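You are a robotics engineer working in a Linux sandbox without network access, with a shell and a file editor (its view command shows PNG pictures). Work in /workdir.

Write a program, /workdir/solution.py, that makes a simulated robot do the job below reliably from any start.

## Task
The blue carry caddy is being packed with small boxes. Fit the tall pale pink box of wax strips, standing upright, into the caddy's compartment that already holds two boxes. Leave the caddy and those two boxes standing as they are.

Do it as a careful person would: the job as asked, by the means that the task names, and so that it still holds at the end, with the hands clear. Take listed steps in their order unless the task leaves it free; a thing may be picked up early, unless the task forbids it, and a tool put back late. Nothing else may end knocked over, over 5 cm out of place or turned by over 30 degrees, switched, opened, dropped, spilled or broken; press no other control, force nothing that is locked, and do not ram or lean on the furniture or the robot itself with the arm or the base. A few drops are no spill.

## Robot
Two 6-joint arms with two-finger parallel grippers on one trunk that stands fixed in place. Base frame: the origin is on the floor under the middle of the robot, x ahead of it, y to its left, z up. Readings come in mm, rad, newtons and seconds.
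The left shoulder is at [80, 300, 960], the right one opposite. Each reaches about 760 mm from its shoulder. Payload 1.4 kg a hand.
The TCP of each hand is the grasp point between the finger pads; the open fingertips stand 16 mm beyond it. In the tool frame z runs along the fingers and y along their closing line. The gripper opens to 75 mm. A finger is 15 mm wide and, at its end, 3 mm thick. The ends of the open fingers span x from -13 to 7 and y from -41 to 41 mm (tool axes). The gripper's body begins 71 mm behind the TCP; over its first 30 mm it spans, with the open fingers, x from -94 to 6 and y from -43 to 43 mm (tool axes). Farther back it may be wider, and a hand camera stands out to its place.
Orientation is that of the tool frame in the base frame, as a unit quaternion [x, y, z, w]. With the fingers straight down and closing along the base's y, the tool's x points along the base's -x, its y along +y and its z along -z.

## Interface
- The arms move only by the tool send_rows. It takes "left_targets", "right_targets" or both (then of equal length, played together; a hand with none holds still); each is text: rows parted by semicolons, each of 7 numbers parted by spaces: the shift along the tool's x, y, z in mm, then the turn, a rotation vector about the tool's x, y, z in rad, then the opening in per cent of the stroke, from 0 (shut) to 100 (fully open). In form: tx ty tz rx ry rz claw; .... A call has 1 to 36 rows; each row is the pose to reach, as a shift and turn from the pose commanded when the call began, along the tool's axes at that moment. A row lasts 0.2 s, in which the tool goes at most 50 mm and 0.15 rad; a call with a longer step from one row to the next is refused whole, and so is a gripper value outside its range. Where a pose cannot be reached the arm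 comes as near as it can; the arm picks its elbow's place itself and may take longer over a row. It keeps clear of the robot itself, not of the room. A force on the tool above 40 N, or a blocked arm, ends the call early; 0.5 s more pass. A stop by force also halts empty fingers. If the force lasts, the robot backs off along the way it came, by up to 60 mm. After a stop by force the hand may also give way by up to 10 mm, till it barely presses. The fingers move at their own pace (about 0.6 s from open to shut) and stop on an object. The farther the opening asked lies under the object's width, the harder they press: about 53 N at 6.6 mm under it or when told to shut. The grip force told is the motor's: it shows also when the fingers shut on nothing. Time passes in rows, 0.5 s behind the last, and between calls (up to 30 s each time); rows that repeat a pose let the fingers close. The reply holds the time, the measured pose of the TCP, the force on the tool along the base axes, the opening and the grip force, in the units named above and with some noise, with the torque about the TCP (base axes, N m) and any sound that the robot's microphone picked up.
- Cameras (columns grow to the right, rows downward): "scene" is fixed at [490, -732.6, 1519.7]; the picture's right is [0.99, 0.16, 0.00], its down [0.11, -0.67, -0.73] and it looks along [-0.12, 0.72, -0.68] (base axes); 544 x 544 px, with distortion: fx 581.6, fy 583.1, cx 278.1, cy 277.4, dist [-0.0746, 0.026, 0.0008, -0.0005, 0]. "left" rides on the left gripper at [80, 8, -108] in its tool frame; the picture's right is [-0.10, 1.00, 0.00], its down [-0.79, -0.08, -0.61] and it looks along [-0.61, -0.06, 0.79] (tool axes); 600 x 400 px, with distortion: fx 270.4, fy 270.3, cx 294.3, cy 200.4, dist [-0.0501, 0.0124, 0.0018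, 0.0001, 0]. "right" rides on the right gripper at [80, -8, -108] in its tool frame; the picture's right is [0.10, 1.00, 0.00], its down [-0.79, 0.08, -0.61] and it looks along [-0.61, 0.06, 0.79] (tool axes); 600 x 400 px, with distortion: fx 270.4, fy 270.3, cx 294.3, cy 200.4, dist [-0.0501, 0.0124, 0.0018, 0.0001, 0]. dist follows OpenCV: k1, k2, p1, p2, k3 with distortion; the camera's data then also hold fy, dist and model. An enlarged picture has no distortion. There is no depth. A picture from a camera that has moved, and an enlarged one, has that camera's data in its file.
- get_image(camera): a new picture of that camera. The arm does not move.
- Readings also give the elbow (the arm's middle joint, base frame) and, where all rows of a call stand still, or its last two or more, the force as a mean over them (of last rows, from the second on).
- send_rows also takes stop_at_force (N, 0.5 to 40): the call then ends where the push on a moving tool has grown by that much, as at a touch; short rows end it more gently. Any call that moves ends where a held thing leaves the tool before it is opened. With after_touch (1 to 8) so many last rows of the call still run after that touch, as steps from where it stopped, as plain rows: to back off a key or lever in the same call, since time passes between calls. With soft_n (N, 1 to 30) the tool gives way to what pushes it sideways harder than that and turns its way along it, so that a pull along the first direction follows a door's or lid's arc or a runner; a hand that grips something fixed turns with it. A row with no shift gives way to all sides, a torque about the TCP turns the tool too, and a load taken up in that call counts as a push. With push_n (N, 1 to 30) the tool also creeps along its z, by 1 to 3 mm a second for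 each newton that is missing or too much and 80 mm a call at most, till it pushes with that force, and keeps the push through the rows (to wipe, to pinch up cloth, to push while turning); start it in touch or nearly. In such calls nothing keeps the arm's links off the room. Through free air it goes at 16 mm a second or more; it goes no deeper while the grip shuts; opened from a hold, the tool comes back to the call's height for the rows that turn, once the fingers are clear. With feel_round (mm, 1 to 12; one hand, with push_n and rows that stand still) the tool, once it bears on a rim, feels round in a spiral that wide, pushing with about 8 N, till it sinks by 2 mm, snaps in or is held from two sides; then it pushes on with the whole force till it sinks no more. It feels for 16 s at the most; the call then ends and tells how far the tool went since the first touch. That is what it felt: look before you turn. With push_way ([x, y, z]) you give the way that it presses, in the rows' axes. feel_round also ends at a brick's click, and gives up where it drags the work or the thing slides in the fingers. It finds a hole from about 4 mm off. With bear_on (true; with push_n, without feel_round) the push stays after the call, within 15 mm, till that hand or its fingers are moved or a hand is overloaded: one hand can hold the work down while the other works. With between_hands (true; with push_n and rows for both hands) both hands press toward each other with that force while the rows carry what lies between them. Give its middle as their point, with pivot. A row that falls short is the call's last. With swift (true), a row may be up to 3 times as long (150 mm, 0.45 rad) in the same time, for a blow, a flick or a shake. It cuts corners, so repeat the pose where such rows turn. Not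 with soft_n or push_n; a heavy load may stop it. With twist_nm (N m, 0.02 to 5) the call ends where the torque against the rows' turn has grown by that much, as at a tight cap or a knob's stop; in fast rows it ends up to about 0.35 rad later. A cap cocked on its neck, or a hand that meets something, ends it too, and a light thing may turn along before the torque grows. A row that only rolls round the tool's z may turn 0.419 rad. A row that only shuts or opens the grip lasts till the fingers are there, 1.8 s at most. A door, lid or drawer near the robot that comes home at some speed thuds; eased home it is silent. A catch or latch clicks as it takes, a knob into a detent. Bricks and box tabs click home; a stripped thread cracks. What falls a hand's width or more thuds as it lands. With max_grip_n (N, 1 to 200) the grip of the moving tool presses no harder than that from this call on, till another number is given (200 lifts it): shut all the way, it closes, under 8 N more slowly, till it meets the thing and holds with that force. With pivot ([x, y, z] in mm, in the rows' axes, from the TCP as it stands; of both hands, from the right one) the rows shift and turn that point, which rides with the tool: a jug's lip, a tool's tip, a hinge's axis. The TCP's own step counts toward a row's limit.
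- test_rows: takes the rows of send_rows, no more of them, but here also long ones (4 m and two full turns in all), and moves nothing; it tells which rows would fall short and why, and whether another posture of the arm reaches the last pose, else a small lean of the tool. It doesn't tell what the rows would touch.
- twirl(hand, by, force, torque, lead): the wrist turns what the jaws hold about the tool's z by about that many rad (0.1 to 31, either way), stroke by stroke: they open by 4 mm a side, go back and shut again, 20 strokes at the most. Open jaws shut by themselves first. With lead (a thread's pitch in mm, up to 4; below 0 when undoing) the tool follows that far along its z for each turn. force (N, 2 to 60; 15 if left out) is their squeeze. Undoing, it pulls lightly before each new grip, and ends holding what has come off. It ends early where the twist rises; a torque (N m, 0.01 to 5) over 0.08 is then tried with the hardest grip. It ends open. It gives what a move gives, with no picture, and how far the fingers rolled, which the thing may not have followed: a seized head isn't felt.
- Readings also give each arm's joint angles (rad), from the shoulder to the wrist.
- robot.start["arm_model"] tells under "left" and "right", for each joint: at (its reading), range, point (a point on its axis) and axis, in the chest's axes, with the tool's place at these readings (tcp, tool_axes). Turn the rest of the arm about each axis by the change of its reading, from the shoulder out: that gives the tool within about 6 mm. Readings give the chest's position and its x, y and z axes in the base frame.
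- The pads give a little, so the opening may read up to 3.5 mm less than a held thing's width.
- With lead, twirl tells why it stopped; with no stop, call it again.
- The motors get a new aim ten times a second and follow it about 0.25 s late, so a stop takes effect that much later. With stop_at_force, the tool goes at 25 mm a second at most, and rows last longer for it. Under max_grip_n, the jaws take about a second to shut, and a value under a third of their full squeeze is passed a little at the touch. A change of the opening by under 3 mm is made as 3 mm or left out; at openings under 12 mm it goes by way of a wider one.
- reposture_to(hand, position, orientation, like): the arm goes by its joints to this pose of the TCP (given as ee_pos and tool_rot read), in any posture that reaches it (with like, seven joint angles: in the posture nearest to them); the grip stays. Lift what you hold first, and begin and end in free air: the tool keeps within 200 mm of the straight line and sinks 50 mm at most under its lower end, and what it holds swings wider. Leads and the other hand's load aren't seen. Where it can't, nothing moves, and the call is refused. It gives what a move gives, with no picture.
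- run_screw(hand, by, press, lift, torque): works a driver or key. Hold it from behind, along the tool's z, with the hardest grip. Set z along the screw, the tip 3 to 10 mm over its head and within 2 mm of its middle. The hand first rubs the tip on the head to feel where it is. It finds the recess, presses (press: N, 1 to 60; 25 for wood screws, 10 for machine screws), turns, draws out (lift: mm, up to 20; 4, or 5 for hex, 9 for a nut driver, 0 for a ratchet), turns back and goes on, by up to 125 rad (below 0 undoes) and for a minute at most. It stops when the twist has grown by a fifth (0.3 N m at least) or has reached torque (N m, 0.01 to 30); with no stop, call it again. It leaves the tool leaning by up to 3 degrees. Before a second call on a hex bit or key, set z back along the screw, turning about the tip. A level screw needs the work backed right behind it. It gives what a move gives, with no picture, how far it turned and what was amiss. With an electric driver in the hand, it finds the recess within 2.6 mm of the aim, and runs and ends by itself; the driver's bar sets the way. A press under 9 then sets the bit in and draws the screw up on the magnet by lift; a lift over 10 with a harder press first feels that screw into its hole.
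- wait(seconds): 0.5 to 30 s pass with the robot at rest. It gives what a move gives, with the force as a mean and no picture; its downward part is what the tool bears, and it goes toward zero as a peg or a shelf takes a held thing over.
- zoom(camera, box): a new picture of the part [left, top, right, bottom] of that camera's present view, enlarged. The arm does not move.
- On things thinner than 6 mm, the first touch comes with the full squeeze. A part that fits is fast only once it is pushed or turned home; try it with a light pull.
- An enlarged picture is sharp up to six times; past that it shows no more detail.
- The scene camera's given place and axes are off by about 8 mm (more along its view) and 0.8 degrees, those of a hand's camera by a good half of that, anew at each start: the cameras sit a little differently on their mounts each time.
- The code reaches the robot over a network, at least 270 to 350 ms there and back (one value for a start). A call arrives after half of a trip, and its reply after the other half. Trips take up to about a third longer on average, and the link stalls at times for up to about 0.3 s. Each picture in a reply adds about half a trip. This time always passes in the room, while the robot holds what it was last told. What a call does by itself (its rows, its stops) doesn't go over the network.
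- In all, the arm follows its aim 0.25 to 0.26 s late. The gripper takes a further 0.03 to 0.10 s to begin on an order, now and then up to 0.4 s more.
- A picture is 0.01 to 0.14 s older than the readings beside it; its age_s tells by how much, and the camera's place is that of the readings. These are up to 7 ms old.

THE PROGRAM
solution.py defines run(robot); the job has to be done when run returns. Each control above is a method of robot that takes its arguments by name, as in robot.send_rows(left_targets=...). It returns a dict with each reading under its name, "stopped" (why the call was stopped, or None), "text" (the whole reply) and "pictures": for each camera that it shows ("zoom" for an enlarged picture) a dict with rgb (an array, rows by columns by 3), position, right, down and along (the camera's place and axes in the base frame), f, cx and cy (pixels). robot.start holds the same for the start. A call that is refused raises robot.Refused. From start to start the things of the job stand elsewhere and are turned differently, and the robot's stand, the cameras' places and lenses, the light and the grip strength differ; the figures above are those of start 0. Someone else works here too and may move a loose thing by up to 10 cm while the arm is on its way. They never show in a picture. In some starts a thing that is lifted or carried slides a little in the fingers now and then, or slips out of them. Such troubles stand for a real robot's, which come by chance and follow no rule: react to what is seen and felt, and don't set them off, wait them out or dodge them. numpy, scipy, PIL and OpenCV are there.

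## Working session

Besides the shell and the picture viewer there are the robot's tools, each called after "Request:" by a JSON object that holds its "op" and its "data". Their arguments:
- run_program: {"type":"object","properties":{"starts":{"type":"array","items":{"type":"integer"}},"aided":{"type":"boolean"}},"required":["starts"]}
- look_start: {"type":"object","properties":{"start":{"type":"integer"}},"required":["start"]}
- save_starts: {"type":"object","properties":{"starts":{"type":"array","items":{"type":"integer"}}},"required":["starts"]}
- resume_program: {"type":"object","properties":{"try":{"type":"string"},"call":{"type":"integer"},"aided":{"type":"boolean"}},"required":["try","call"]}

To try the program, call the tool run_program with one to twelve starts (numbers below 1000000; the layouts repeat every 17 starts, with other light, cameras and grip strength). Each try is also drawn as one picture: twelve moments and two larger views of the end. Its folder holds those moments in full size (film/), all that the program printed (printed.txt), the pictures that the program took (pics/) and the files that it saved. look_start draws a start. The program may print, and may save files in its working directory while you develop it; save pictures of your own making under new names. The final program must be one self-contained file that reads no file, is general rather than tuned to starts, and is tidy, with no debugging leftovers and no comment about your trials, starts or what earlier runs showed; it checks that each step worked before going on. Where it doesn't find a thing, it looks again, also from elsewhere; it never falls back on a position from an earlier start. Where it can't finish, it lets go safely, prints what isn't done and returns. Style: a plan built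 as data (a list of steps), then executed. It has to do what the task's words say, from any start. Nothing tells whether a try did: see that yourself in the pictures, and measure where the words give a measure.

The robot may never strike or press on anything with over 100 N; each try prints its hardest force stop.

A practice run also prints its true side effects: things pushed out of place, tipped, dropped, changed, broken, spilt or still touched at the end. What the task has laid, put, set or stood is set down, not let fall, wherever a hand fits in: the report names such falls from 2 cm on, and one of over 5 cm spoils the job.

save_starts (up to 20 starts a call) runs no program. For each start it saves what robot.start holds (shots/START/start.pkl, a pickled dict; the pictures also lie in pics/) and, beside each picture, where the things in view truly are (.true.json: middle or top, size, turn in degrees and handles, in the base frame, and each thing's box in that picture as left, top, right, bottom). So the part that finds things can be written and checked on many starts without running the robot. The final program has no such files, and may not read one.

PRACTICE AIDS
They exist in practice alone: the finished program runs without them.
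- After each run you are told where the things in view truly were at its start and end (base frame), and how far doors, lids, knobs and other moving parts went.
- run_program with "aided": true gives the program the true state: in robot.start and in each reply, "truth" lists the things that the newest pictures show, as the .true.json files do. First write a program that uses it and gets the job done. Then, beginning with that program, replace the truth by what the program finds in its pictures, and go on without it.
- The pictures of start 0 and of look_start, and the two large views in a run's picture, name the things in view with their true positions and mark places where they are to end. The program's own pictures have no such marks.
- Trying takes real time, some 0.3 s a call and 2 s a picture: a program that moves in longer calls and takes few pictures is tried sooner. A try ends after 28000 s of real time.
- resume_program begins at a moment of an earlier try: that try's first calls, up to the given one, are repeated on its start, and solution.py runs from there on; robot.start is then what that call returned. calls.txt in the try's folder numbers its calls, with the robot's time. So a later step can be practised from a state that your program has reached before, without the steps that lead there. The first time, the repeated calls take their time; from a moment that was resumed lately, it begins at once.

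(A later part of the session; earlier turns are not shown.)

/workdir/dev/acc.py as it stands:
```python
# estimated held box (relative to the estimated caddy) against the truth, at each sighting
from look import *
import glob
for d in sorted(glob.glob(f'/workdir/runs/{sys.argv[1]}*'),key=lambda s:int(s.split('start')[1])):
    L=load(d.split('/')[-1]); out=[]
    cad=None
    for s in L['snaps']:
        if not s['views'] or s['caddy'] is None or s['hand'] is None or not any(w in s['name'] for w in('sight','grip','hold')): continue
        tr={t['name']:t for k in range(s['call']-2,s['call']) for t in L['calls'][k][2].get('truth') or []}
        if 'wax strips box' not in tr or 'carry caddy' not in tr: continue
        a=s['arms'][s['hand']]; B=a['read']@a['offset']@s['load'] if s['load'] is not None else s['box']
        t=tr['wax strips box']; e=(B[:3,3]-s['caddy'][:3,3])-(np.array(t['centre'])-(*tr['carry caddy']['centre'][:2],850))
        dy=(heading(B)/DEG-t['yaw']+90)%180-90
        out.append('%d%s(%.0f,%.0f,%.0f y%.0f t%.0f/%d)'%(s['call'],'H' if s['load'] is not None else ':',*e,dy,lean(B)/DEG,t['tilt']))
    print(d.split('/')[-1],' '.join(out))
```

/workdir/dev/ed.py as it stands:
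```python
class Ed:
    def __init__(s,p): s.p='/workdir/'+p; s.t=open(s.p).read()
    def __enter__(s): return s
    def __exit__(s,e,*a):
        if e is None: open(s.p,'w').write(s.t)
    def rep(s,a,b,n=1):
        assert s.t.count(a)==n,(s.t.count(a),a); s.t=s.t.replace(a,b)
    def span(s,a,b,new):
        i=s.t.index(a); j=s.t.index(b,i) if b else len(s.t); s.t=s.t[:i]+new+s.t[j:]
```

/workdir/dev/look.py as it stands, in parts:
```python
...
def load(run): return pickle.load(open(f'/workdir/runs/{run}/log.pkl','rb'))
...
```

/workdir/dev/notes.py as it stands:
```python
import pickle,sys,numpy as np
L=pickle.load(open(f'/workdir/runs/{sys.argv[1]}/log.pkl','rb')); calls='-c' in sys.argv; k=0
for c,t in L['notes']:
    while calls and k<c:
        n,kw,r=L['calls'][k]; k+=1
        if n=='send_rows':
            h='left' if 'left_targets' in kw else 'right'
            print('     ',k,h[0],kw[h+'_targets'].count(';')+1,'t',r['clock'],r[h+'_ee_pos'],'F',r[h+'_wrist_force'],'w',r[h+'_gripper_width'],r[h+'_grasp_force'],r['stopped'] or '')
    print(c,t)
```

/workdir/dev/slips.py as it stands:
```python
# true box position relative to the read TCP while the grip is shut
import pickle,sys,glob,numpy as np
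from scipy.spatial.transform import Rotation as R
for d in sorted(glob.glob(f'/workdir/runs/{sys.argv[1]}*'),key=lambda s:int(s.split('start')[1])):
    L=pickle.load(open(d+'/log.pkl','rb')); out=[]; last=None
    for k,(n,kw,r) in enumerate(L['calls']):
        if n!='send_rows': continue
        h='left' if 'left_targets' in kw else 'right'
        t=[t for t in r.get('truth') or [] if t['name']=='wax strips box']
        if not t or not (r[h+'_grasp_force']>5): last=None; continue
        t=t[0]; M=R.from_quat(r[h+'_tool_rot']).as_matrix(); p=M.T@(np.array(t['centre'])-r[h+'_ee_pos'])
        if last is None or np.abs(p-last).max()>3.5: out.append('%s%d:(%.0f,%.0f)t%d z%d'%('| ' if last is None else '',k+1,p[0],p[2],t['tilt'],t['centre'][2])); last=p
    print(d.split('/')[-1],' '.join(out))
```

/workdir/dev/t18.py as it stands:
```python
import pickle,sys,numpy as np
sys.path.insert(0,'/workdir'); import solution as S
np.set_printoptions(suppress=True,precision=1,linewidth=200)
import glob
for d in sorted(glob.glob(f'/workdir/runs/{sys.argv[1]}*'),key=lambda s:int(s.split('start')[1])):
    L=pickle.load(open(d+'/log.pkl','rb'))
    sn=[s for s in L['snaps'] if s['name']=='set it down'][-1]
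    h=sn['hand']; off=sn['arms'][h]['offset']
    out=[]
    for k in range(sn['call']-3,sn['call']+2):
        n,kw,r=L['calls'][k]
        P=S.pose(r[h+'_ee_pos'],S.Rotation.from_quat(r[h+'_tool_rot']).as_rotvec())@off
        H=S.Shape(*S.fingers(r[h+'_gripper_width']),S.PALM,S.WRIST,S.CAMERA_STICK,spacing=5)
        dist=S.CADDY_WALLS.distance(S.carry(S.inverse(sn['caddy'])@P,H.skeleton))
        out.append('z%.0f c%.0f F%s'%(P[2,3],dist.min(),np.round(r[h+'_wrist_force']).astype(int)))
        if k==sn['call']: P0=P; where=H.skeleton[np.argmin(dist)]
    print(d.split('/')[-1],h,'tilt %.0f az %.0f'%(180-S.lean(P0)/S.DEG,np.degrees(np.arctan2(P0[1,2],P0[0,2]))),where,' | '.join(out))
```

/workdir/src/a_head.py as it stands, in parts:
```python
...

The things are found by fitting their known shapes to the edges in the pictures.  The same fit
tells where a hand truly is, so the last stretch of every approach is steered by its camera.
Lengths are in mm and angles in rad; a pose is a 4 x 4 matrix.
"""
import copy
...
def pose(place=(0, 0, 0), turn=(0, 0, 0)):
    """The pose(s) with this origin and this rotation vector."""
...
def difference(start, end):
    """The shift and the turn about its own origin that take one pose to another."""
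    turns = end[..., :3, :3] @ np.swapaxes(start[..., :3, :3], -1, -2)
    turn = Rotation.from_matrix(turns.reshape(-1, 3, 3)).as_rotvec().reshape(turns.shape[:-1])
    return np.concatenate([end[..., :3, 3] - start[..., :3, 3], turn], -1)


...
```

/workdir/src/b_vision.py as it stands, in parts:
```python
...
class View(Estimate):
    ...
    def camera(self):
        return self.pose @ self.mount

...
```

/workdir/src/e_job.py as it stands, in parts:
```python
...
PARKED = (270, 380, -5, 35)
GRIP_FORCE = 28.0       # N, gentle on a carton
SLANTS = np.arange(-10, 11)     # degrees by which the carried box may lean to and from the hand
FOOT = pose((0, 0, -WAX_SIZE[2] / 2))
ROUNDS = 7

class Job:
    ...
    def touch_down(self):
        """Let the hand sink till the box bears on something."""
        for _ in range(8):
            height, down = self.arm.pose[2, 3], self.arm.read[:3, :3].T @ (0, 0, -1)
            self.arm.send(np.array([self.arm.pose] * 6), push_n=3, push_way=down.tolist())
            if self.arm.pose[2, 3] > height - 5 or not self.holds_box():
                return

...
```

Request:
{"op": "run_program", "data": {"starts": [46,50,43,36,24], "aided": true}}

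```text
start 46: the program ran to its end; ended at 166 s after 93 calls; force stops 0; side effects: none; picture: runs/016_start46/film.png
truly, at the start (base frame, mm): wax strips box middle [406.0, 157.0, 917.0], turned -44.0 degrees; caddy top [555.0, -70.0, 854.0], turned -90.0 degrees; tumble dryer start button middle [362.0, -265.0, 760.0], slid to -0.0 (shut 0.0, open 2.0); washing machine start button middle [382.0, 375.0, 760.0], slid to -0.0 (shut 0.0, open 2.0); tumble dryer water tank middle [436.0, 178.0, 768.0], slid to 0.0 (shut 0.0, open 200.0); tumble dryer power button middle [362.0, -160.0, 760.0], slid to -0.0 (shut 0.0, open 2.0); cotton buds box middle [555.0, -180.0, 896.0], turned -90.0 degrees; washing machine power button middle [382.0, 480.0, 760.0], slid to -0.0 (shut 0.0, open 2.0); spray bottle middle [570.0, 500.0, 985.0], turned -90.0 degrees; contact lenses box middle [667.0, 210.0, 875.0], turned -90.0 degrees; cotton buds box middle [555.0, 40.0, 896.0], turned -90.0 degrees; carry caddy middle [614.0, -70.0, 955.0], turned -90.0 degrees; tumble dryer program dial middle [354.0, -5.0, 776.0], turned to 0.0 degrees (shut 0.0, open 315.0); washing machine program dial middle [374.0, 635.0, 776.0], turned to 0.0 degrees (shut 0.0, open 315.0)
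truly, at the end (base frame, mm): wax strips box middle [566.0, -79.0, 921.0], turned -29.0 degrees; caddy top [556.0, -70.0, 854.0], turned -90.0 degrees; spray bottle trigger middle [570.0, 537.0, 1075.0], turned to -0.0 degrees (shut 0.0, open 20.0); cotton buds box middle [556.0, -180.0, 896.0], turned -90.0 degrees; washing machine start button middle [382.0, 375.0, 760.0], slid to -0.0 (shut 0.0, open 2.0); tumble dryer power button middle [362.0, -160.0, 760.0], slid to -0.0 (shut 0.0, open 2.0); spray bottle middle [570.0, 500.0, 985.0], turned -90.0 degrees; washing machine power button middle [382.0, 480.0, 760.0], slid to -0.0 (shut 0.0, open 2.0); tumble dryer program dial middle [354.0, -5.0, 776.0], turned to 0.0 degrees (shut 0.0, open 315.0); tumble dryer water tank middle [436.0, 178.0, 768.0], slid to 0.0 (shut 0.0, open 200.0); carry caddy middle [614.0, -70.0, 955.0], turned -90.0 degrees; washing machine program dial middle [374.0, 635.0, 776.0], turned to 0.0 degrees (shut 0.0, open 315.0); cotton buds box middle [556.0, 40.0, 896.0], turned -90.0 degrees
truly, parts that move: tumble dryer start button slides from 0 (shut) to 2 (open) mm: -0 at the start, -0 to -0 on the way, -0 at the end; washing machine start button slides from 0 (shut) to 2 (open) mm: -0 at the start, -0 to -0 on the way, -0 at the end; tumble dryer water tank slides from 0 (shut) to 200 (open) mm: 0 at the start, 0 to 0 on the way, 0 at the end; tumble dryer power button slides from 0 (shut) to 2 (open) mm: -0 at the start, -0 to -0 on the way, -0 at the end; washing machine power button slides from 0 (shut) to 2 (open) mm: -0 at the start, -0 to -0 on the way, -0 at the end; tumble dryer program dial turns from 0 (shut) to 315 (open) degrees: 0 at the start, 0 to 0 on the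 way, 0 at the end; washing machine program dial turns from 0 (shut) to 315 (open) degrees: 0 at the start, 0 to 0 on the way, 0 at the end; spray bottle trigger turns from 0 (shut) to 20 (open) degrees: -0 at the start, -0 to -0 on the way, -0 at the end
Could not keep hold of the box: the box has slid too far in the fingers.
Done: the box of wax strips stands between the two boxes in the caddy.

start 50: the program ran to its end; ended at 93 s after 52 calls; force stops 0; side effects: none; picture: runs/016_start50/film.png
truly, at the start (base frame, mm): wax strips box middle [453.0, 171.0, 917.0], turned 159.0 degrees; caddy top [413.0, -120.0, 854.0], turned -90.0 degrees; spray bottle middle [470.0, 450.0, 985.0], turned -90.0 degrees; cotton buds box middle [413.0, -230.0, 896.0], turned -90.0 degrees; contact lenses box middle [525.0, 160.0, 875.0], turned -90.0 degrees; tumble dryer water tank middle [336.0, 128.0, 768.0], slid to 0.0 (shut 0.0, open 200.0); carry caddy middle [472.0, -120.0, 955.0], turned -90.0 degrees; cotton buds box middle [413.0, -10.0, 896.0], turned -90.0 degrees; washing machine program dial middle [274.0, 585.0, 776.0], turned to 0.0 degrees (shut 0.0, open 315.0); tumble dryer program dial middle [254.0, -55.0, 776.0], turned to 0.0 degrees (shut 0.0, open 315.0)
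truly, at the end (base frame, mm): wax strips box middle [409.0, -121.0, 921.0], turned 160.0 degrees; spray bottle trigger middle [470.0, 487.0, 1075.0], turned to -0.0 degrees (shut 0.0, open 20.0); cotton buds box middle [414.0, -230.0, 896.0], turned -90.0 degrees; spray bottle middle [470.0, 450.0, 985.0], turned -90.0 degrees; carry caddy middle [472.0, -120.0, 955.0], turned -90.0 degrees; cotton buds box middle [414.0, -10.0, 896.0], turned -90.0 degrees; washing machine power button middle [282.0, 430.0, 760.0], slid to -0.0 (shut 0.0, open 2.0); washing machine start button middle [282.0, 325.0, 760.0], slid to -0.0 (shut 0.0, open 2.0); tumble dryer program dial middle [254.0, -55.0, 776.0], turned to 0.0 degrees (shut 0.0, open 315.0); washing machine program dial middle [274.0, 585.0, 776.0], turned to 0.0 degrees (shut 0.0, open 315.0); contact lenses box middle [525.0, 160.0, 875.0], turned -90.0 degrees; tumble dryer water tank middle [336.0, 128.0, 768.0], slid to 0.0 (shut 0.0, open 200.0)
truly, parts that move: tumble dryer water tank slides from 0 (shut) to 200 (open) mm: 0 at the start, 0 to 0 on the way, 0 at the end; washing machine program dial turns from 0 (shut) to 315 (open) degrees: 0 at the start, 0 to 0 on the way, 0 at the end; tumble dryer program dial turns from 0 (shut) to 315 (open) degrees: 0 at the start, 0 to 0 on the way, 0 at the end; tumble dryer start button slides from 0 (shut) to 2 (open) mm: -0 at the start, -0 to -0 on the way, -0 at the end; tumble dryer power button slides from 0 (shut) to 2 (open) mm: -0 at the start, -0 to -0 on the way, -0 at the end; spray bottle trigger turns from 0 (shut) to 20 (open) degrees: -0 at the start, -0 to -0 on the way, -0 at the end; washing machine start button slides from 0 (shut) to 2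 (open) mm: -0 at the start, -0 to -0 on the way, -0 at the end; washing machine power button slides from 0 (shut) to 2 (open) mm: -0 at the start, -0 to -0 on the way, -0 at the end
Done: the box of wax strips stands between the two boxes in the caddy.

start 43: the program ran to its end; ended at 101 s after 55 calls; force stops 0; side effects: none; picture: runs/016_start43/film.png
truly, at the start (base frame, mm): wax strips box middle [435.0, 218.0, 917.0], turned -148.0 degrees; caddy top [447.0, -120.0, 854.0], turned -90.0 degrees; washing machine start button middle [332.0, 325.0, 760.0], slid to -0.0 (shut 0.0, open 2.0); tumble dryer start button middle [312.0, -315.0, 760.0], slid to -0.0 (shut 0.0, open 2.0); washing machine power button middle [332.0, 430.0, 760.0], slid to -0.0 (shut 0.0, open 2.0); cotton buds box middle [447.0, -230.0, 896.0], turned -90.0 degrees; tumble dryer water tank middle [386.0, 128.0, 768.0], slid to 0.0 (shut 0.0, open 200.0); tumble dryer power button middle [312.0, -210.0, 760.0], slid to -0.0 (shut 0.0, open 2.0); spray bottle middle [520.0, 450.0, 985.0], turned -90.0 degrees; contact lenses box middle [559.0, 160.0, 875.0], turned -90.0 degrees; washing machine program dial middle [324.0, 585.0, 776.0], turned to 0.0 degrees (shut 0.0, open 315.0); carry caddy middle [506.0, -120.0, 955.0], turned -90.0 degrees; cotton buds box middle [447.0, -10.0, 896.0], turned -90.0 degrees; tumble dryer program dial middle [304.0, -55.0, 776.0], turned to 0.0 degrees (shut 0.0, open 315.0)
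truly, at the end (base frame, mm): wax strips box middle [449.0, -124.0, 921.0], turned 150.0 degrees; cotton buds box middle [448.0, -230.0, 896.0], turned -90.0 degrees; spray bottle trigger middle [520.0, 487.0, 1075.0], turned to -0.0 degrees (shut 0.0, open 20.0); spray bottle middle [520.0, 450.0, 985.0], turned -90.0 degrees; carry caddy middle [506.0, -120.0, 955.0], turned -90.0 degrees; washing machine power button middle [332.0, 430.0, 760.0], slid to -0.0 (shut 0.0, open 2.0); washing machine start button middle [332.0, 325.0, 760.0], slid to -0.0 (shut 0.0, open 2.0); cotton buds box middle [448.0, -10.0, 896.0], turned -90.0 degrees; tumble dryer program dial middle [304.0, -55.0, 776.0], turned to 0.0 degrees (shut 0.0, open 315.0); washing machine program dial middle [324.0, 585.0, 776.0], turned to 0.0 degrees (shut 0.0, open 315.0); contact lenses box middle [559.0, 160.0, 875.0], turned -90.0 degrees; tumble dryer water tank middle [386.0, 128.0, 768.0], slid to 0.0 (shut 0.0, open 200.0)
truly, parts that move: washing machine start button slides from 0 (shut) to 2 (open) mm: -0 at the start, -0 to -0 on the way, -0 at the end; tumble dryer start button slides from 0 (shut) to 2 (open) mm: -0 at the start, -0 to -0 on the way, -0 at the end; washing machine power button slides from 0 (shut) to 2 (open) mm: -0 at the start, -0 to -0 on the way, -0 at the end; tumble dryer water tank slides from 0 (shut) to 200 (open) mm: 0 at the start, 0 to 0 on the way, 0 at the end; tumble dryer power button slides from 0 (shut) to 2 (open) mm: -0 at the start, -0 to -0 on the way, -0 at the end; washing machine program dial turns from 0 (shut) to 315 (open) degrees: 0 at the start, 0 to 0 on the way, 0 at the end; tumble dryer program dial turns from 0 (shut) to 315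 (open) degrees: 0 at the start, 0 to 0 on the way, 0 at the end; spray bottle trigger turns from 0 (shut) to 20 (open) degrees: -0 at the start, -0 to -0 on the way, -0 at the end
Done: the box of wax strips stands between the two boxes in the caddy.

start 36: the program ran to its end; ended at 85 s after 48 calls; force stops 0; side effects: none; picture: runs/016_start36/film.png
truly, at the start (base frame, mm): wax strips box middle [411.0, 75.0, 917.0], turned 26.0 degrees; washing machine start button middle [382.0, 275.0, 760.0], slid to -0.0 (shut 0.0, open 2.0); tumble dryer power button middle [362.0, -260.0, 760.0], slid to -0.0 (shut 0.0, open 2.0); washing machine power button middle [382.0, 380.0, 760.0], slid to -0.0 (shut 0.0, open 2.0); tumble dryer start button middle [362.0, -365.0, 760.0], slid to -0.0 (shut 0.0, open 2.0); cotton buds box middle [503.0, -280.0, 896.0], turned -90.0 degrees; spray bottle middle [570.0, 400.0, 985.0], turned -90.0 degrees; tumble dryer program dial middle [354.0, -105.0, 776.0], turned to 0.0 degrees (shut 0.0, open 315.0); tumble dryer water tank middle [436.0, 78.0, 768.0], slid to 0.0 (shut 0.0, open 200.0); washing machine program dial middle [374.0, 535.0, 776.0], turned to 0.0 degrees (shut 0.0, open 315.0); carry caddy middle [562.0, -170.0, 955.0], turned -90.0 degrees; spray bottle trigger middle [570.0, 437.0, 1075.0], turned to -0.0 degrees (shut 0.0, open 20.0); contact lenses box middle [615.0, 110.0, 875.0], turned -90.0 degrees; cotton buds box middle [503.0, -60.0, 896.0], turned -90.0 degrees; washing machine soap drawer middle [465.0, 716.0, 770.0], slid to 0.0 (shut 0.0, open 200.0); squeegee middle [650.0, 650.0, 862.0], turned -90.0 degrees
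truly, at the end (base frame, mm): wax strips box middle [508.0, -169.0, 921.0], turned 0.0 degrees; caddy top [504.0, -170.0, 854.0], turned -90.0 degrees; spray bottle trigger middle [570.0, 437.0, 1075.0], turned to -0.0 degrees (shut 0.0, open 20.0); cotton buds box middle [504.0, -280.0, 896.0], turned -90.0 degrees; spray bottle middle [570.0, 400.0, 985.0], turned -90.0 degrees; tumble dryer power button middle [362.0, -260.0, 760.0], slid to -0.0 (shut 0.0, open 2.0); washing machine power button middle [382.0, 380.0, 760.0], slid to -0.0 (shut 0.0, open 2.0); carry caddy middle [562.0, -170.0, 955.0], turned -90.0 degrees; cotton buds box middle [504.0, -60.0, 896.0], turned -90.0 degrees; tumble dryer program dial middle [354.0, -105.0, 776.0], turned to 0.0 degrees (shut 0.0, open 315.0); washing machine start button middle [382.0, 275.0, 760.0], slid to -0.0 (shut 0.0, open 2.0); washing machine program dial middle [374.0, 535.0, 776.0], turned to 0.0 degrees (shut 0.0, open 315.0); tumble dryer start button middle [362.0, -365.0, 760.0], slid to -0.0 (shut 0.0, open 2.0)
truly, parts that move: washing machine start button slides from 0 (shut) to 2 (open) mm: -0 at the start, -0 to -0 on the way, -0 at the end; tumble dryer power button slides from 0 (shut) to 2 (open) mm: -0 at the start, -0 to -0 on the way, -0 at the end; washing machine power button slides from 0 (shut) to 2 (open) mm: -0 at the start, -0 to -0 on the way, -0 at the end; tumble dryer start button slides from 0 (shut) to 2 (open) mm: -0 at the start, -0 to -0 on the way, -0 at the end; tumble dryer program dial turns from 0 (shut) to 315 (open) degrees: 0 at the start, 0 to 0 on the way, 0 at the end; tumble dryer water tank slides from 0 (shut) to 200 (open) mm: 0 at the start, 0 to 0 on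 the way, 0 at the end; washing machine program dial turns from 0 (shut) to 315 (open) degrees: 0 at the start, 0 to 0 on the way, 0 at the end; spray bottle trigger turns from 0 (shut) to 20 (open) degrees: -0 at the start, -0 to -0 on the way, -0 at the end
Done: the box of wax strips stands between the two boxes in the caddy.

start 24: the program ran to its end; ended at 95 s after 49 calls; force stops 0; side effects: none; picture: runs/016_start24/film.png
truly, at the start (base frame, mm): wax strips box middle [508.0, 28.0, 917.0], turned 34.0 degrees; washing machine start button middle [332.0, 275.0, 760.0], slid to -0.0 (shut 0.0, open 2.0); tumble dryer power button middle [312.0, -260.0, 760.0], slid to -0.0 (shut 0.0, open 2.0); washing machine power button middle [332.0, 380.0, 760.0], slid to -0.0 (shut 0.0, open 2.0); spray bottle middle [520.0, 400.0, 985.0], turned -90.0 degrees; tumble dryer program dial middle [304.0, -105.0, 776.0], turned to 0.0 degrees (shut 0.0, open 315.0); tumble dryer water tank middle [386.0, 78.0, 768.0], slid to 0.0 (shut 0.0, open 200.0); cotton buds box middle [651.0, -280.0, 896.0], turned -90.0 degrees; washing machine program dial middle [324.0, 535.0, 776.0], turned to 0.0 degrees (shut 0.0, open 315.0); carry caddy middle [710.0, -170.0, 955.0], turned -90.0 degrees; cotton buds box middle [651.0, -60.0, 896.0], turned -90.0 degrees; contact lenses box middle [763.0, 110.0, 875.0], turned -90.0 degrees; squeegee middle [600.0, 650.0, 862.0], turned -90.0 degrees
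truly, at the end (base frame, mm): wax strips box middle [664.0, -166.0, 921.0], turned -1.0 degrees; spray bottle trigger middle [520.0, 437.0, 1075.0], turned to -0.0 degrees (shut 0.0, open 20.0); spray bottle middle [520.0, 400.0, 985.0], turned -90.0 degrees; washing machine power button middle [332.0, 380.0, 760.0], slid to -0.0 (shut 0.0, open 2.0); tumble dryer power button middle [312.0, -260.0, 760.0], slid to -0.0 (shut 0.0, open 2.0); tumble dryer program dial middle [304.0, -105.0, 776.0], turned to 0.0 degrees (shut 0.0, open 315.0); washing machine start button middle [332.0, 275.0, 760.0], slid to -0.0 (shut 0.0, open 2.0); washing machine program dial middle [324.0, 535.0, 776.0], turned to 0.0 degrees (shut 0.0, open 315.0); tumble dryer start button middle [312.0, -365.0, 760.0], slid to -0.0 (shut 0.0, open 2.0); cotton buds box middle [652.0, -280.0, 896.0], turned -90.0 degrees
truly, parts that move: washing machine start button slides from 0 (shut) to 2 (open) mm: -0 at the start, -0 to -0 on the way, -0 at the end; tumble dryer power button slides from 0 (shut) to 2 (open) mm: -0 at the start, -0 to -0 on the way, -0 at the end; washing machine power button slides from 0 (shut) to 2 (open) mm: -0 at the start, -0 to -0 on the way, -0 at the end; tumble dryer program dial turns from 0 (shut) to 315 (open) degrees: 0 at the start, 0 to 0 on the way, 0 at the end; tumble dryer water tank slides from 0 (shut) to 200 (open) mm: 0 at the start, 0 to 0 on the way, 0 at the end; washing machine program dial turns from 0 (shut) to 315 (open) degrees: 0 at the start, 0 to 0 on the way, 0 at the end; tumble dryer start button slides from 0 (shut) to 2 (open) mm: -0 at the start, -0 to -0 on the way, -0 at the end; spray bottle trigger turns from 0 (shut) to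 20 (open) degrees: -0 at the start, -0 to -0 on the way, -0 at the end
Done: the box of wax strips stands between the two boxes in the caddy.
```

```bash
cd /workdir/dev; python slips.py 016; python t18.py 016; python acc.py 016 | cut -c1-900; python notes.py 016_start24 | sed -n '/carry it over/,$p'
```

```text
016_start24 | 24:(45,9)t1 z918 30:(43,11)t2 z1082
016_start36 | 24:(23,30)t0 z918 30:(25,34)t1 z1066 36:(30,38)t3 z977
016_start43 | 26:(20,10)t1 z918 32:(28,18)t3 z1065
016_start46 | 26:(38,9)t0 z918 29:(63,38)t21 z1037 | 64:(43,5)t0 z918 70:(47,11)t3 z1080
016_start50 | 27:(27,13)t1 z918 33:(37,21)t4 z1062
016_start24 right tilt 70 az 0 [ 22.5 -22.  -92. ] z972 c17 F[2 1 2] | z961 c11 F[0 1 2] | z962 c9 F[-2 -1  4] | z963 c9 F[0 1 0] | z959 c10 F[-3 -1 -2]
016_start36 right tilt 46 az 1 [  9.7 -53.5 -50.5] z975 c29 F[ 2  2 -1] | z963 c24 F[2 1 0] | z959 c22 F[1 2 3] | z959 c22 F[1 1 3] | z972 c29 F[ 0  0 -3]
016_start43 left tilt 52 az -31 [ 52.5  22.  -92. ] z970 c16 F[-1  0  1] | z956 c8 F[ 2 -3  3] | z954 c5 F[ 2 -2  4] | z955 c5 F[ 2 -1  0] | z966 c11 F[-3  3 -2]
016_start46 left tilt 67 az -31 [ 37.5  22.  -92. ] z965 c0 F[ 0 -1  4] | z954 c-3 F[-1  2  3] | z955 c-3 F[-4  2  2] | z956 c-3 F[1 1 0] | z959 c-2 F[-3  1 -2]
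016_start24 17:(-1,2,0 y1 t0/0) 20:(-1,2,0 y1 t0/0) 23:(-1,1,0 y1 t0/0) 26H(-0,0,-0 y0 t0/1) 29H(-0,2,1 y0 t2/2) 32H(0,-0,-1 y0 t1/2) 35H(1,-1,-1 y0 t1/1) 38H(0,-2,-2 y1 t1/1)
016_start36 17:(-0,-2,0 y1 t0/0) 20:(0,-1,0 y1 t0/0) 23:(0,-2,0 y2 t0/0) 26H(0,-1,-1 y2 t1/0) 29H(-0,0,-4 y2 t1/1) 32H(-2,-4,-3 y2 t2/1) 35H(-1,-2,-4 y1 t1/2) 38H(1,-0,-2 y0 t2/3)
016_start43 19:(1,-3,0 y1 t0/0) 22:(0,-3,0 y2 t0/0) 25:(-0,-3,0 y-0 t0/0) 28H(0,-2,-2 y1 t1/1) 31H(-0,-1,-4 y1 t1/1) 34H(1,0,-2 y0 t3/3) 39H(0,-0,-1 y-0 t1/1) 42H(3,-1,0 y-0 t3/1)
016_start46 19:(2,-2,0 y-1 t0/0) 22:(3,-3,0 y-2 t0/0) 25:(2,-3,0 y-2 t0/0) 28H(2,3,-9 y-1 t1/0) 31H(2,1,-3 y1 t21/21) 33H(2,2,-4 y1 t21/21) 36H(1,1,-4 y0 t1/0) 39H(2,2,-3 y-0 t1/2) 57:(1,-2,0 y-1 t0/0) 60:(2,-4,0 y-2 t0/0) 63:(1,-3,0 y-1 t0/0) 66H(1,2,-4 y-0 t0/0) 69H(1,1,-4 y0 t1/1) 72H(0,1,-6 y0 t3/3) 75H(0,0,-6 y-0 t1/0) 79H(1,0,-12 y0 t1/1)
016_start50 19:(-0,-2,0 y-1 t0/0) 22:(-0,-2,0 y-1 t0/0) 26:(-0,-2,0 y-1 t0/0) 29H(0,-1,-2 y-1 t1/1) 32H(-1,-2,1 y-1 t1/1) 35H(1,1,-2 y-0 t4/4) 38H(4,0,1 y-0 t5/2) 41H(4,-1,1 y-0 t1/3)
33 -- carry it over the gap cpu 11.4
35 scene (0.92 163) (0.87 275) [-0.   0.  -0.3 -0.1  0.1 -0. ]
35 load (0.93 57) [ 0.3  0.  -0.2  0.   0.3  0. ] [ 4.57  0.   39.31] [ 0.7 -0.4 -0.6  0.6  0.8  0.1] 2.03
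35 caddy (0.79 130) [-0.5  0.4  0.   0.  -0.   0.2] [ 0.8 -0.   0.   0.2 -0.   0.1]
35 -- sight the gap cpu 11.8
35 bring 0 0.50 0.50
35 -- centre it over the gap cpu 11.8
35 bring 0 0.50 0.50
36 -- lower it halfway cpu 11.8
38 scene (0.80 158) (0.84 269) [-0.1  0.  -0.4 -0.   0.   0. ]
38 load (0.93 48) [ 1.4  0.  -0.8  0.  -0.5  0. ] [ 6.25  0.   40.24] [ 1.9 -0.4 -1.1  0.4 -0.3  0.4] 1.49
38 caddy (0.81 127) [ 0.2  1.   0.   0.  -0.  -0.1] [ 1.4 -0.6 -0.5 -0.2  0.4 -0.2]
38 -- sight it in the gap cpu 12.2
38 bring 0 0.50 0.50
39 -- lower the box cpu 12.2
42 down [ 8.8  1.1  0.1  0.9 -3.4  0.2]
42 -- set it down cpu 12.2
43 -- let go cpu 12.2
46 -- withdraw cpu 12.2
49 inspect 0.97 133 [ 5.8  3.2  2.2 -0.5 -0.3 -0.4]
49 -- check the result cpu 12.4Traceback (most recent call last):
  File "/workdir/dev/t18.py", line 12, in <module>
    P=S.pose(r[h+'_ee_pos'],S.Rotation.from_quat(r[h+'_tool_rot']).as_rotvec())@off
             ~^^^^^^^^^^^^^
KeyError: 'left_ee_pos'
```

```bash
cd /workdir/dev; cat > t19.py <<'E'
import pickle,sys,numpy as np
sys.path.insert(0,'/workdir'); import solution as S
np.set_printoptions(suppress=True,precision=1,linewidth=220)
for d in sys.argv[1:]:
    L=pickle.load(open(f'/workdir/runs/{d}/log.pkl','rb'))
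    sn=[s for s in L['snaps'] if s['name']=='sight it in the gap'][-1]
    end=[s for s in L['snaps'] if s['name']=='withdraw'][-1]
    h=sn['hand']; prev=None; print(d)
    for k in range(sn['call']-3,end['call']):
        n,kw,r=L['calls'][k]
        if n!='send_rows': continue
        P=S.pose(r[h+'_ee_pos'],S.Rotation.from_quat(r[h+'_tool_rot']).as_rotvec())
        row=np.array(kw[h+'_targets'].split(';')[-1].split(),float)
        t=[t for t in r.get('truth') or [] if t['name']=='wax strips box']
        if prev is not None:
            dd=S.difference(prev,P)
            print(k+1,'cmd',prev[:3,:3]@row[:3],prev[:3,:3]@row[3:6]/S.DEG,'got',dd[:3],dd[3:]/S.DEG,'F',r[h+'_wrist_force'],'push' if 'push_n' in kw else '', t and (t[0]['centre'],t[0]['tilt']))
        prev=P
E
python t19.py 016_start24 016_start46 016_start36 016_start43; python - <<'E'
import pickle
L=pickle.load(open('/workdir/runs/016_start24/log.pkl','rb'))
for k in (40,41,42,43): print(L['calls'][k][2]['text'][:700]); print()
E
```

```text
016_start24
39 cmd [ -2.9   2.2 -40.5] [ 0.7 -1.   0.3] got [ -2.8   0.7 -33.3] [ 0.6 -1.4  0.3] F [2.3, 0.7, 0.2]  ([651.0, -171.0, 945.0], 1)
40 cmd [0. 0. 0.] [0. 0. 0.] got [ -0.2   0.  -12.2] [ 0.1 -0.4  0.1] F [1.8, 0.6, 2.1] push ([651.0, -171.0, 933.0], 1)
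41 cmd [0. 0. 0.] [0. 0. 0.] got [  2.1   0.4 -10.3] [ 0.2 -0.8  0. ] F [-0.1, 0.6, 2.2] push ([653.0, -170.0, 923.0], 2)
42 cmd [0. 0. 0.] [0. 0. 0.] got [3.2 1.  0.8] [ 0.6 -1.7  0.1] F [-2.5, -0.7, 3.7] push ([658.0, -169.0, 924.0], 4)
43 cmd [0. 0. 0.] [0. 0. 0.] got [0.2 0.2 1.1] [ 0.1 -0.1 -0.1] F [0.2, 1.1, 0.2]  ([664.0, -166.0, 921.0], 0)
44 cmd [-0.  0. 28.] [0. 0. 0.] got [-4.6 -1.  -4.3] [-1.   3.  -0.1] F [-3.2, -0.8, -2.4]  ([664.0, -166.0, 921.0], 0)
45 cmd [-80.4   1.   89.3] [ 0.9 -3.   0.1] got [-76.4   1.2  97.7] [ 1.2 -4.3  0.5] F [4.8, 1.4, 0.2]  ([664.0, -166.0, 921.0], 0)
46 cmd [-311.5  -61.1   34.9] [-10.2  40.4  23.9] got [-313.1  -61.2   35.2] [-10.   41.1  23.2] F [0.3, 0.0, -2.3]  ([664.0, -166.0, 921.0], 0)
016_start46
80 cmd [ -1.6  -1.4 -40.2] [-0.2 -0.6  0. ] got [ -0.4  -0.5 -30.2] [-0.8 -1.1  0.1] F [3.9, -3.3, 0.8]  ([556.0, -69.0, 958.0], 1)
81 cmd [0. 0. 0.] [0. 0. 0.] got [ -0.5  -0.1 -10.9] [-0.5 -0.6  0.1] F [2.2, -0.9, 0.6] push ([556.0, -69.0, 948.0], 1)
82 cmd [0. 0. 0.] [0. 0. 0.] got [ -0.1  -0.8 -14.2] [-0.2 -0.3 -0.1] F [-0.3, -1.0, 3.7] push ([556.0, -70.0, 934.0], 2)
83 cmd [0. 0. 0.] [0. 0. 0.] got [  1.6  -0.9 -10.6] [-0.7 -0.7  0.1] F [-0.9, 1.8, 3.3] push ([558.0, -71.0, 923.0], 3)
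84 cmd [0. 0. 0.] [0. 0. 0.] got [ 1.8 -1.8  0.5] [-0.9 -1.1 -0.1] F [-4.3, 2.1, 2.1] push ([561.0, -73.0, 924.0], 4)
85 cmd [0. 0. 0.] [0. 0. 0.] got [-0.2 -0.4  1.5] [-0.  -0.2 -0. ] F [0.7, 0.6, -0.2]  ([566.0, -79.0, 921.0], 0)
86 cmd [-0.  0. 28.] [0. 0. 0.] got [-0.8  2.1  2.1] [1.6 2.1 0.1] F [-2.6, 1.3, -1.8]  ([566.0, -79.0, 921.0], 0)
87 cmd [-72.6  40.7  82.9] [-1.6 -2.1 -0.1] got [-69.3  39.7  86. ] [-1.8 -2.3 -0.1] F [3.3, -3.1, 0.5]  ([566.0, -79.0, 921.0], 0)
88 cmd [-215.6  248.7   38.3] [18.3 33.   4.7] got [-217.2  249.4   34.6] [18.4 33.   4.9] F [0.2, -1.5, -0.7]  ([566.0, -79.0, 921.0], 0)
016_start36
39 cmd [ -2.2  -1.3 -40.2] [ 0.6 -1.4  0.5] got [ -1.3  -0.9 -39.7] [ 0.4 -1.4  0.4] F [1.5, 1.6, -0.7]  ([503.0, -171.0, 938.0], 1)
40 cmd [0. 0. 0.] [0. 0. 0.] got [  0.2  -0.2 -11.9] [ 0.2 -0.5 -0.1] F [2.0, 1.0, 0.5] push ([503.0, -171.0, 926.0], 1)
41 cmd [0. 0. 0.] [0. 0. 0.] got [ 2.9  0.8 -4.3] [ 0.5 -1.4  0.1] F [0.7, 1.6, 3.2] push ([507.0, -170.0, 922.0], 1)
42 cmd [0. 0. 0.] [0. 0. 0.] got [ 0.  -0.1 -0.1] [0. 0. 0.] F [1.2, 1.1, 2.9]  ([508.0, -169.0, 921.0], 0)
43 cmd [ 0. -0. 28.] [0. 0. 0.] got [-1.4 -0.8 13.4] [-0.5  1.4  0.1] F [-0.3, 0.5, -3.0]  ([508.0, -169.0, 921.0], 0)
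44 cmd [-83.6  -0.6  71.6] [ 0.5 -1.4 -0.1] got [-81.6  -1.1  74.4] [ 0.5 -1.9  0.1] F [0.9, -0.7, -1.8]  ([508.0, -169.0, 921.0], 0)
45 cmd [-148.   -61.6   44.1] [-4.3 16.1 23.8] got [-149.3  -60.9   42.4] [-4.4 16.3 23.5] F [0.4, 1.9, -0.8]  ([508.0, -169.0, 921.0], 0)
016_start43
43 cmd [ -0.9   1.6 -54.8] [1.3 2.3 0.3] got [ -0.5   1.7 -41.1] [0.1 1.6 0.1] F [-0.8, 0.9, 0.5]  ([445.0, -119.0, 950.0], 1)
44 cmd [  0.1  -0.3 -13.7] [1.1 0.7 0.1] got [ -0.1  -0.3 -12.7] [0.8 0.6 0. ] F [-0.9, 0.5, 0.9]  ([445.0, -118.0, 937.0], 2)
45 cmd [0. 0. 0.] [0. 0. 0.] got [  1.1  -1.5 -14.2] [-0.4 -0.4  0. ] F [1.5, -2.9, 2.6] push ([446.0, -120.0, 922.0], 1)
46 cmd [0. 0. 0.] [0. 0. 0.] got [ 2.7 -2.5 -1.4] [-0.9 -0.7 -0.1] F [1.6, -2.2, 3.7] push ([449.0, -123.0, 922.0], 1)
47 cmd [0. 0. 0.] [0. 0. 0.] got [-0.3 -0.5  0.6] [0. 0. 0.] F [1.9, -1.2, 0.4]  ([449.0, -124.0, 921.0], 0)
48 cmd [-0. -0. 28.] [0. 0. 0.] got [-1.5  2.7 10.7] [1.1 0.9 0. ] F [-3.3, 2.9, -1.6]  ([449.0, -124.0, 921.0], 0)
49 cmd [-72.1  39.7  74.3] [-1.1 -0.9 -0. ] got [-68.3  37.1  74.6] [-1.5 -0.7 -0.2] F [2.6, -3.6, 1.4]  ([449.0, -124.0, 921.0], 0)
50 cmd [-110.2  313.3   48.8] [11.1 18.7  4.9] got [-112.7  312.1   51.5] [11.6 19.2  5.4] F [0.3, -1.4, -2.4]  ([449.0, -124.0, 921.0], 0)
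clock: 75.1
left_ee_pos: [272.8, 374.2, 1093.0]
left_tool_rot: [0.057, 0.95, -0.015, 0.306]
left_wrist_force: [-0.7, -0.4, 0.2]
left_mean force: [-0.18, -0.77, -0.88]
left_wrist_torque: [0.0, 0.07, 0.04]
left_gripper_width: 8.2
left_grasp_force: 0.2
left_joint angles: [-0.485, -0.429, 0.0, 1.758, 1.276, 1.239, -0.511]
left_elbow: [-20.1, 258.0, 1199.8]
right_ee_pos: [658.0, -167.8, 967.0]
right_tool_rot: [0.029, 0.819, 0.006, 0.573]
right_wrist_force: [-0.1, 0.6, 2.2]
right_mean force: [0.03, 0.24, 2.96]
right_wrist_torque: [-0.03, 0.13, -0.02]
right_gripper_width: 24.0
right_grasp_force: 23.2
right_joint angles: [0.284, 0.602, 0.0, 1.555, -0.222, 1.861, 0.155]
right_elbow: [223.0, -251.9, 1

clock: 77.2
left_ee_pos: [272.9, 374.2, 1093.0]
left_tool_rot: [0.057, 0.95, -0.015, 0.306]
left_wrist_force: [0.4, -0.2, -0.1]
left_mean force: [-0.35, -0.59, -0.64]
left_wrist_torque: [-0.01, 0.02, 0.05]
left_gripper_width: 8.2
left_grasp_force: 0.0
left_joint angles: [-0.485, -0.429, 0.0, 1.758, 1.276, 1.239, -0.511]
left_elbow: [-20.1, 258.0, 1199.8]
right_ee_pos: [661.2, -166.8, 967.8]
right_tool_rot: [0.031, 0.81, 0.011, 0.585]
right_wrist_force: [-2.5, -0.7, 3.7]
right_mean force: [-0.25, 0.07, 3.79]
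right_wrist_torque: [-0.07, 0.24, 0.0]
right_gripper_width: 24.0
right_grasp_force: 23.8
right_joint angles: [0.284, 0.609, 0.0, 1.569, -0.272, 1.862, 0.155]
right_elbow: [224.0, -252.1, 

clock: 79.1
left_ee_pos: [272.9, 374.2, 1093.1]
left_tool_rot: [0.057, 0.95, -0.015, 0.306]
left_wrist_force: [-0.3, -0.6, -1.1]
left_mean force: [-0.14, -0.64, -0.68]
left_wrist_torque: [0.01, 0.03, 0.05]
left_gripper_width: 8.2
left_grasp_force: 0.0
left_joint angles: [-0.485, -0.429, 0.0, 1.758, 1.276, 1.239, -0.511]
left_elbow: [-20.1, 258.0, 1199.8]
right_ee_pos: [661.4, -166.6, 968.9]
right_tool_rot: [0.032, 0.81, 0.011, 0.586]
right_wrist_force: [0.2, 1.1, 0.2]
right_mean force: [0.71, 0.55, 0.34]
right_wrist_torque: [-0.03, 0.02, -0.02]
right_gripper_width: 64.0
right_grasp_force: 0.0
right_joint angles: [0.284, 0.607, 0.0, 1.569, -0.272, 1.862, 0.155]
right_elbow: [224.0, -252.1, 11

clock: 80.8
left_ee_pos: [272.9, 374.2, 1093.1]
left_tool_rot: [0.057, 0.95, -0.015, 0.307]
left_wrist_force: [-0.2, -1.2, 0.1]
left_wrist_torque: [-0.03, 0.05, 0.03]
left_gripper_width: 8.2
left_grasp_force: 0.1
left_joint angles: [-0.485, -0.429, 0.0, 1.758, 1.276, 1.239, -0.511]
left_elbow: [-20.1, 258.0, 1199.8]
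right_ee_pos: [656.8, -167.6, 964.6]
right_tool_rot: [0.028, 0.825, 0.003, 0.565]
right_wrist_force: [-3.2, -0.8, -2.4]
right_wrist_torque: [-0.03, -0.07, 0.0]
right_gripper_width: 64.0
right_grasp_force: 0.0
right_joint angles: [0.286, 0.606, 0.0, 1.543, -0.192, 1.862, 0.155]
right_elbow: [222.8, -252.1, 1177.0]
right joints allow a turn about the tool's z of: [1.92, -2.094]
che
```

```bash
cd /workdir/dev; python - <<'E'
from ed import Ed
with Ed('src/e_job.py') as e:
    e.rep('GRIP_FORCE = 28.0 ','GRIP_FORCE = 25.0 ')
    e.rep('ROUNDS = 7','ROUNDS = 9')
    e.rep('push_n=3,','push_n=2,')
with Ed('src/a_head.py') as e:
    e.rep('''The things are found by fitting their known shapes to the edges in the pictures.  The same fit
tells where a hand truly is, so the last stretch of every approach is steered by its camera.
''','''The things are found by fitting their known shapes to the edges in the pictures.  The same fit
tells where a hand truly is, so the last stretch of every approach is steered by its camera and
the scene camera together.
''')
E
sed -i "s/        n,kw,r=L\['calls'\]\[k\]\n//" t18.py; ./build.sh
```

```text
1118 solution.py
```

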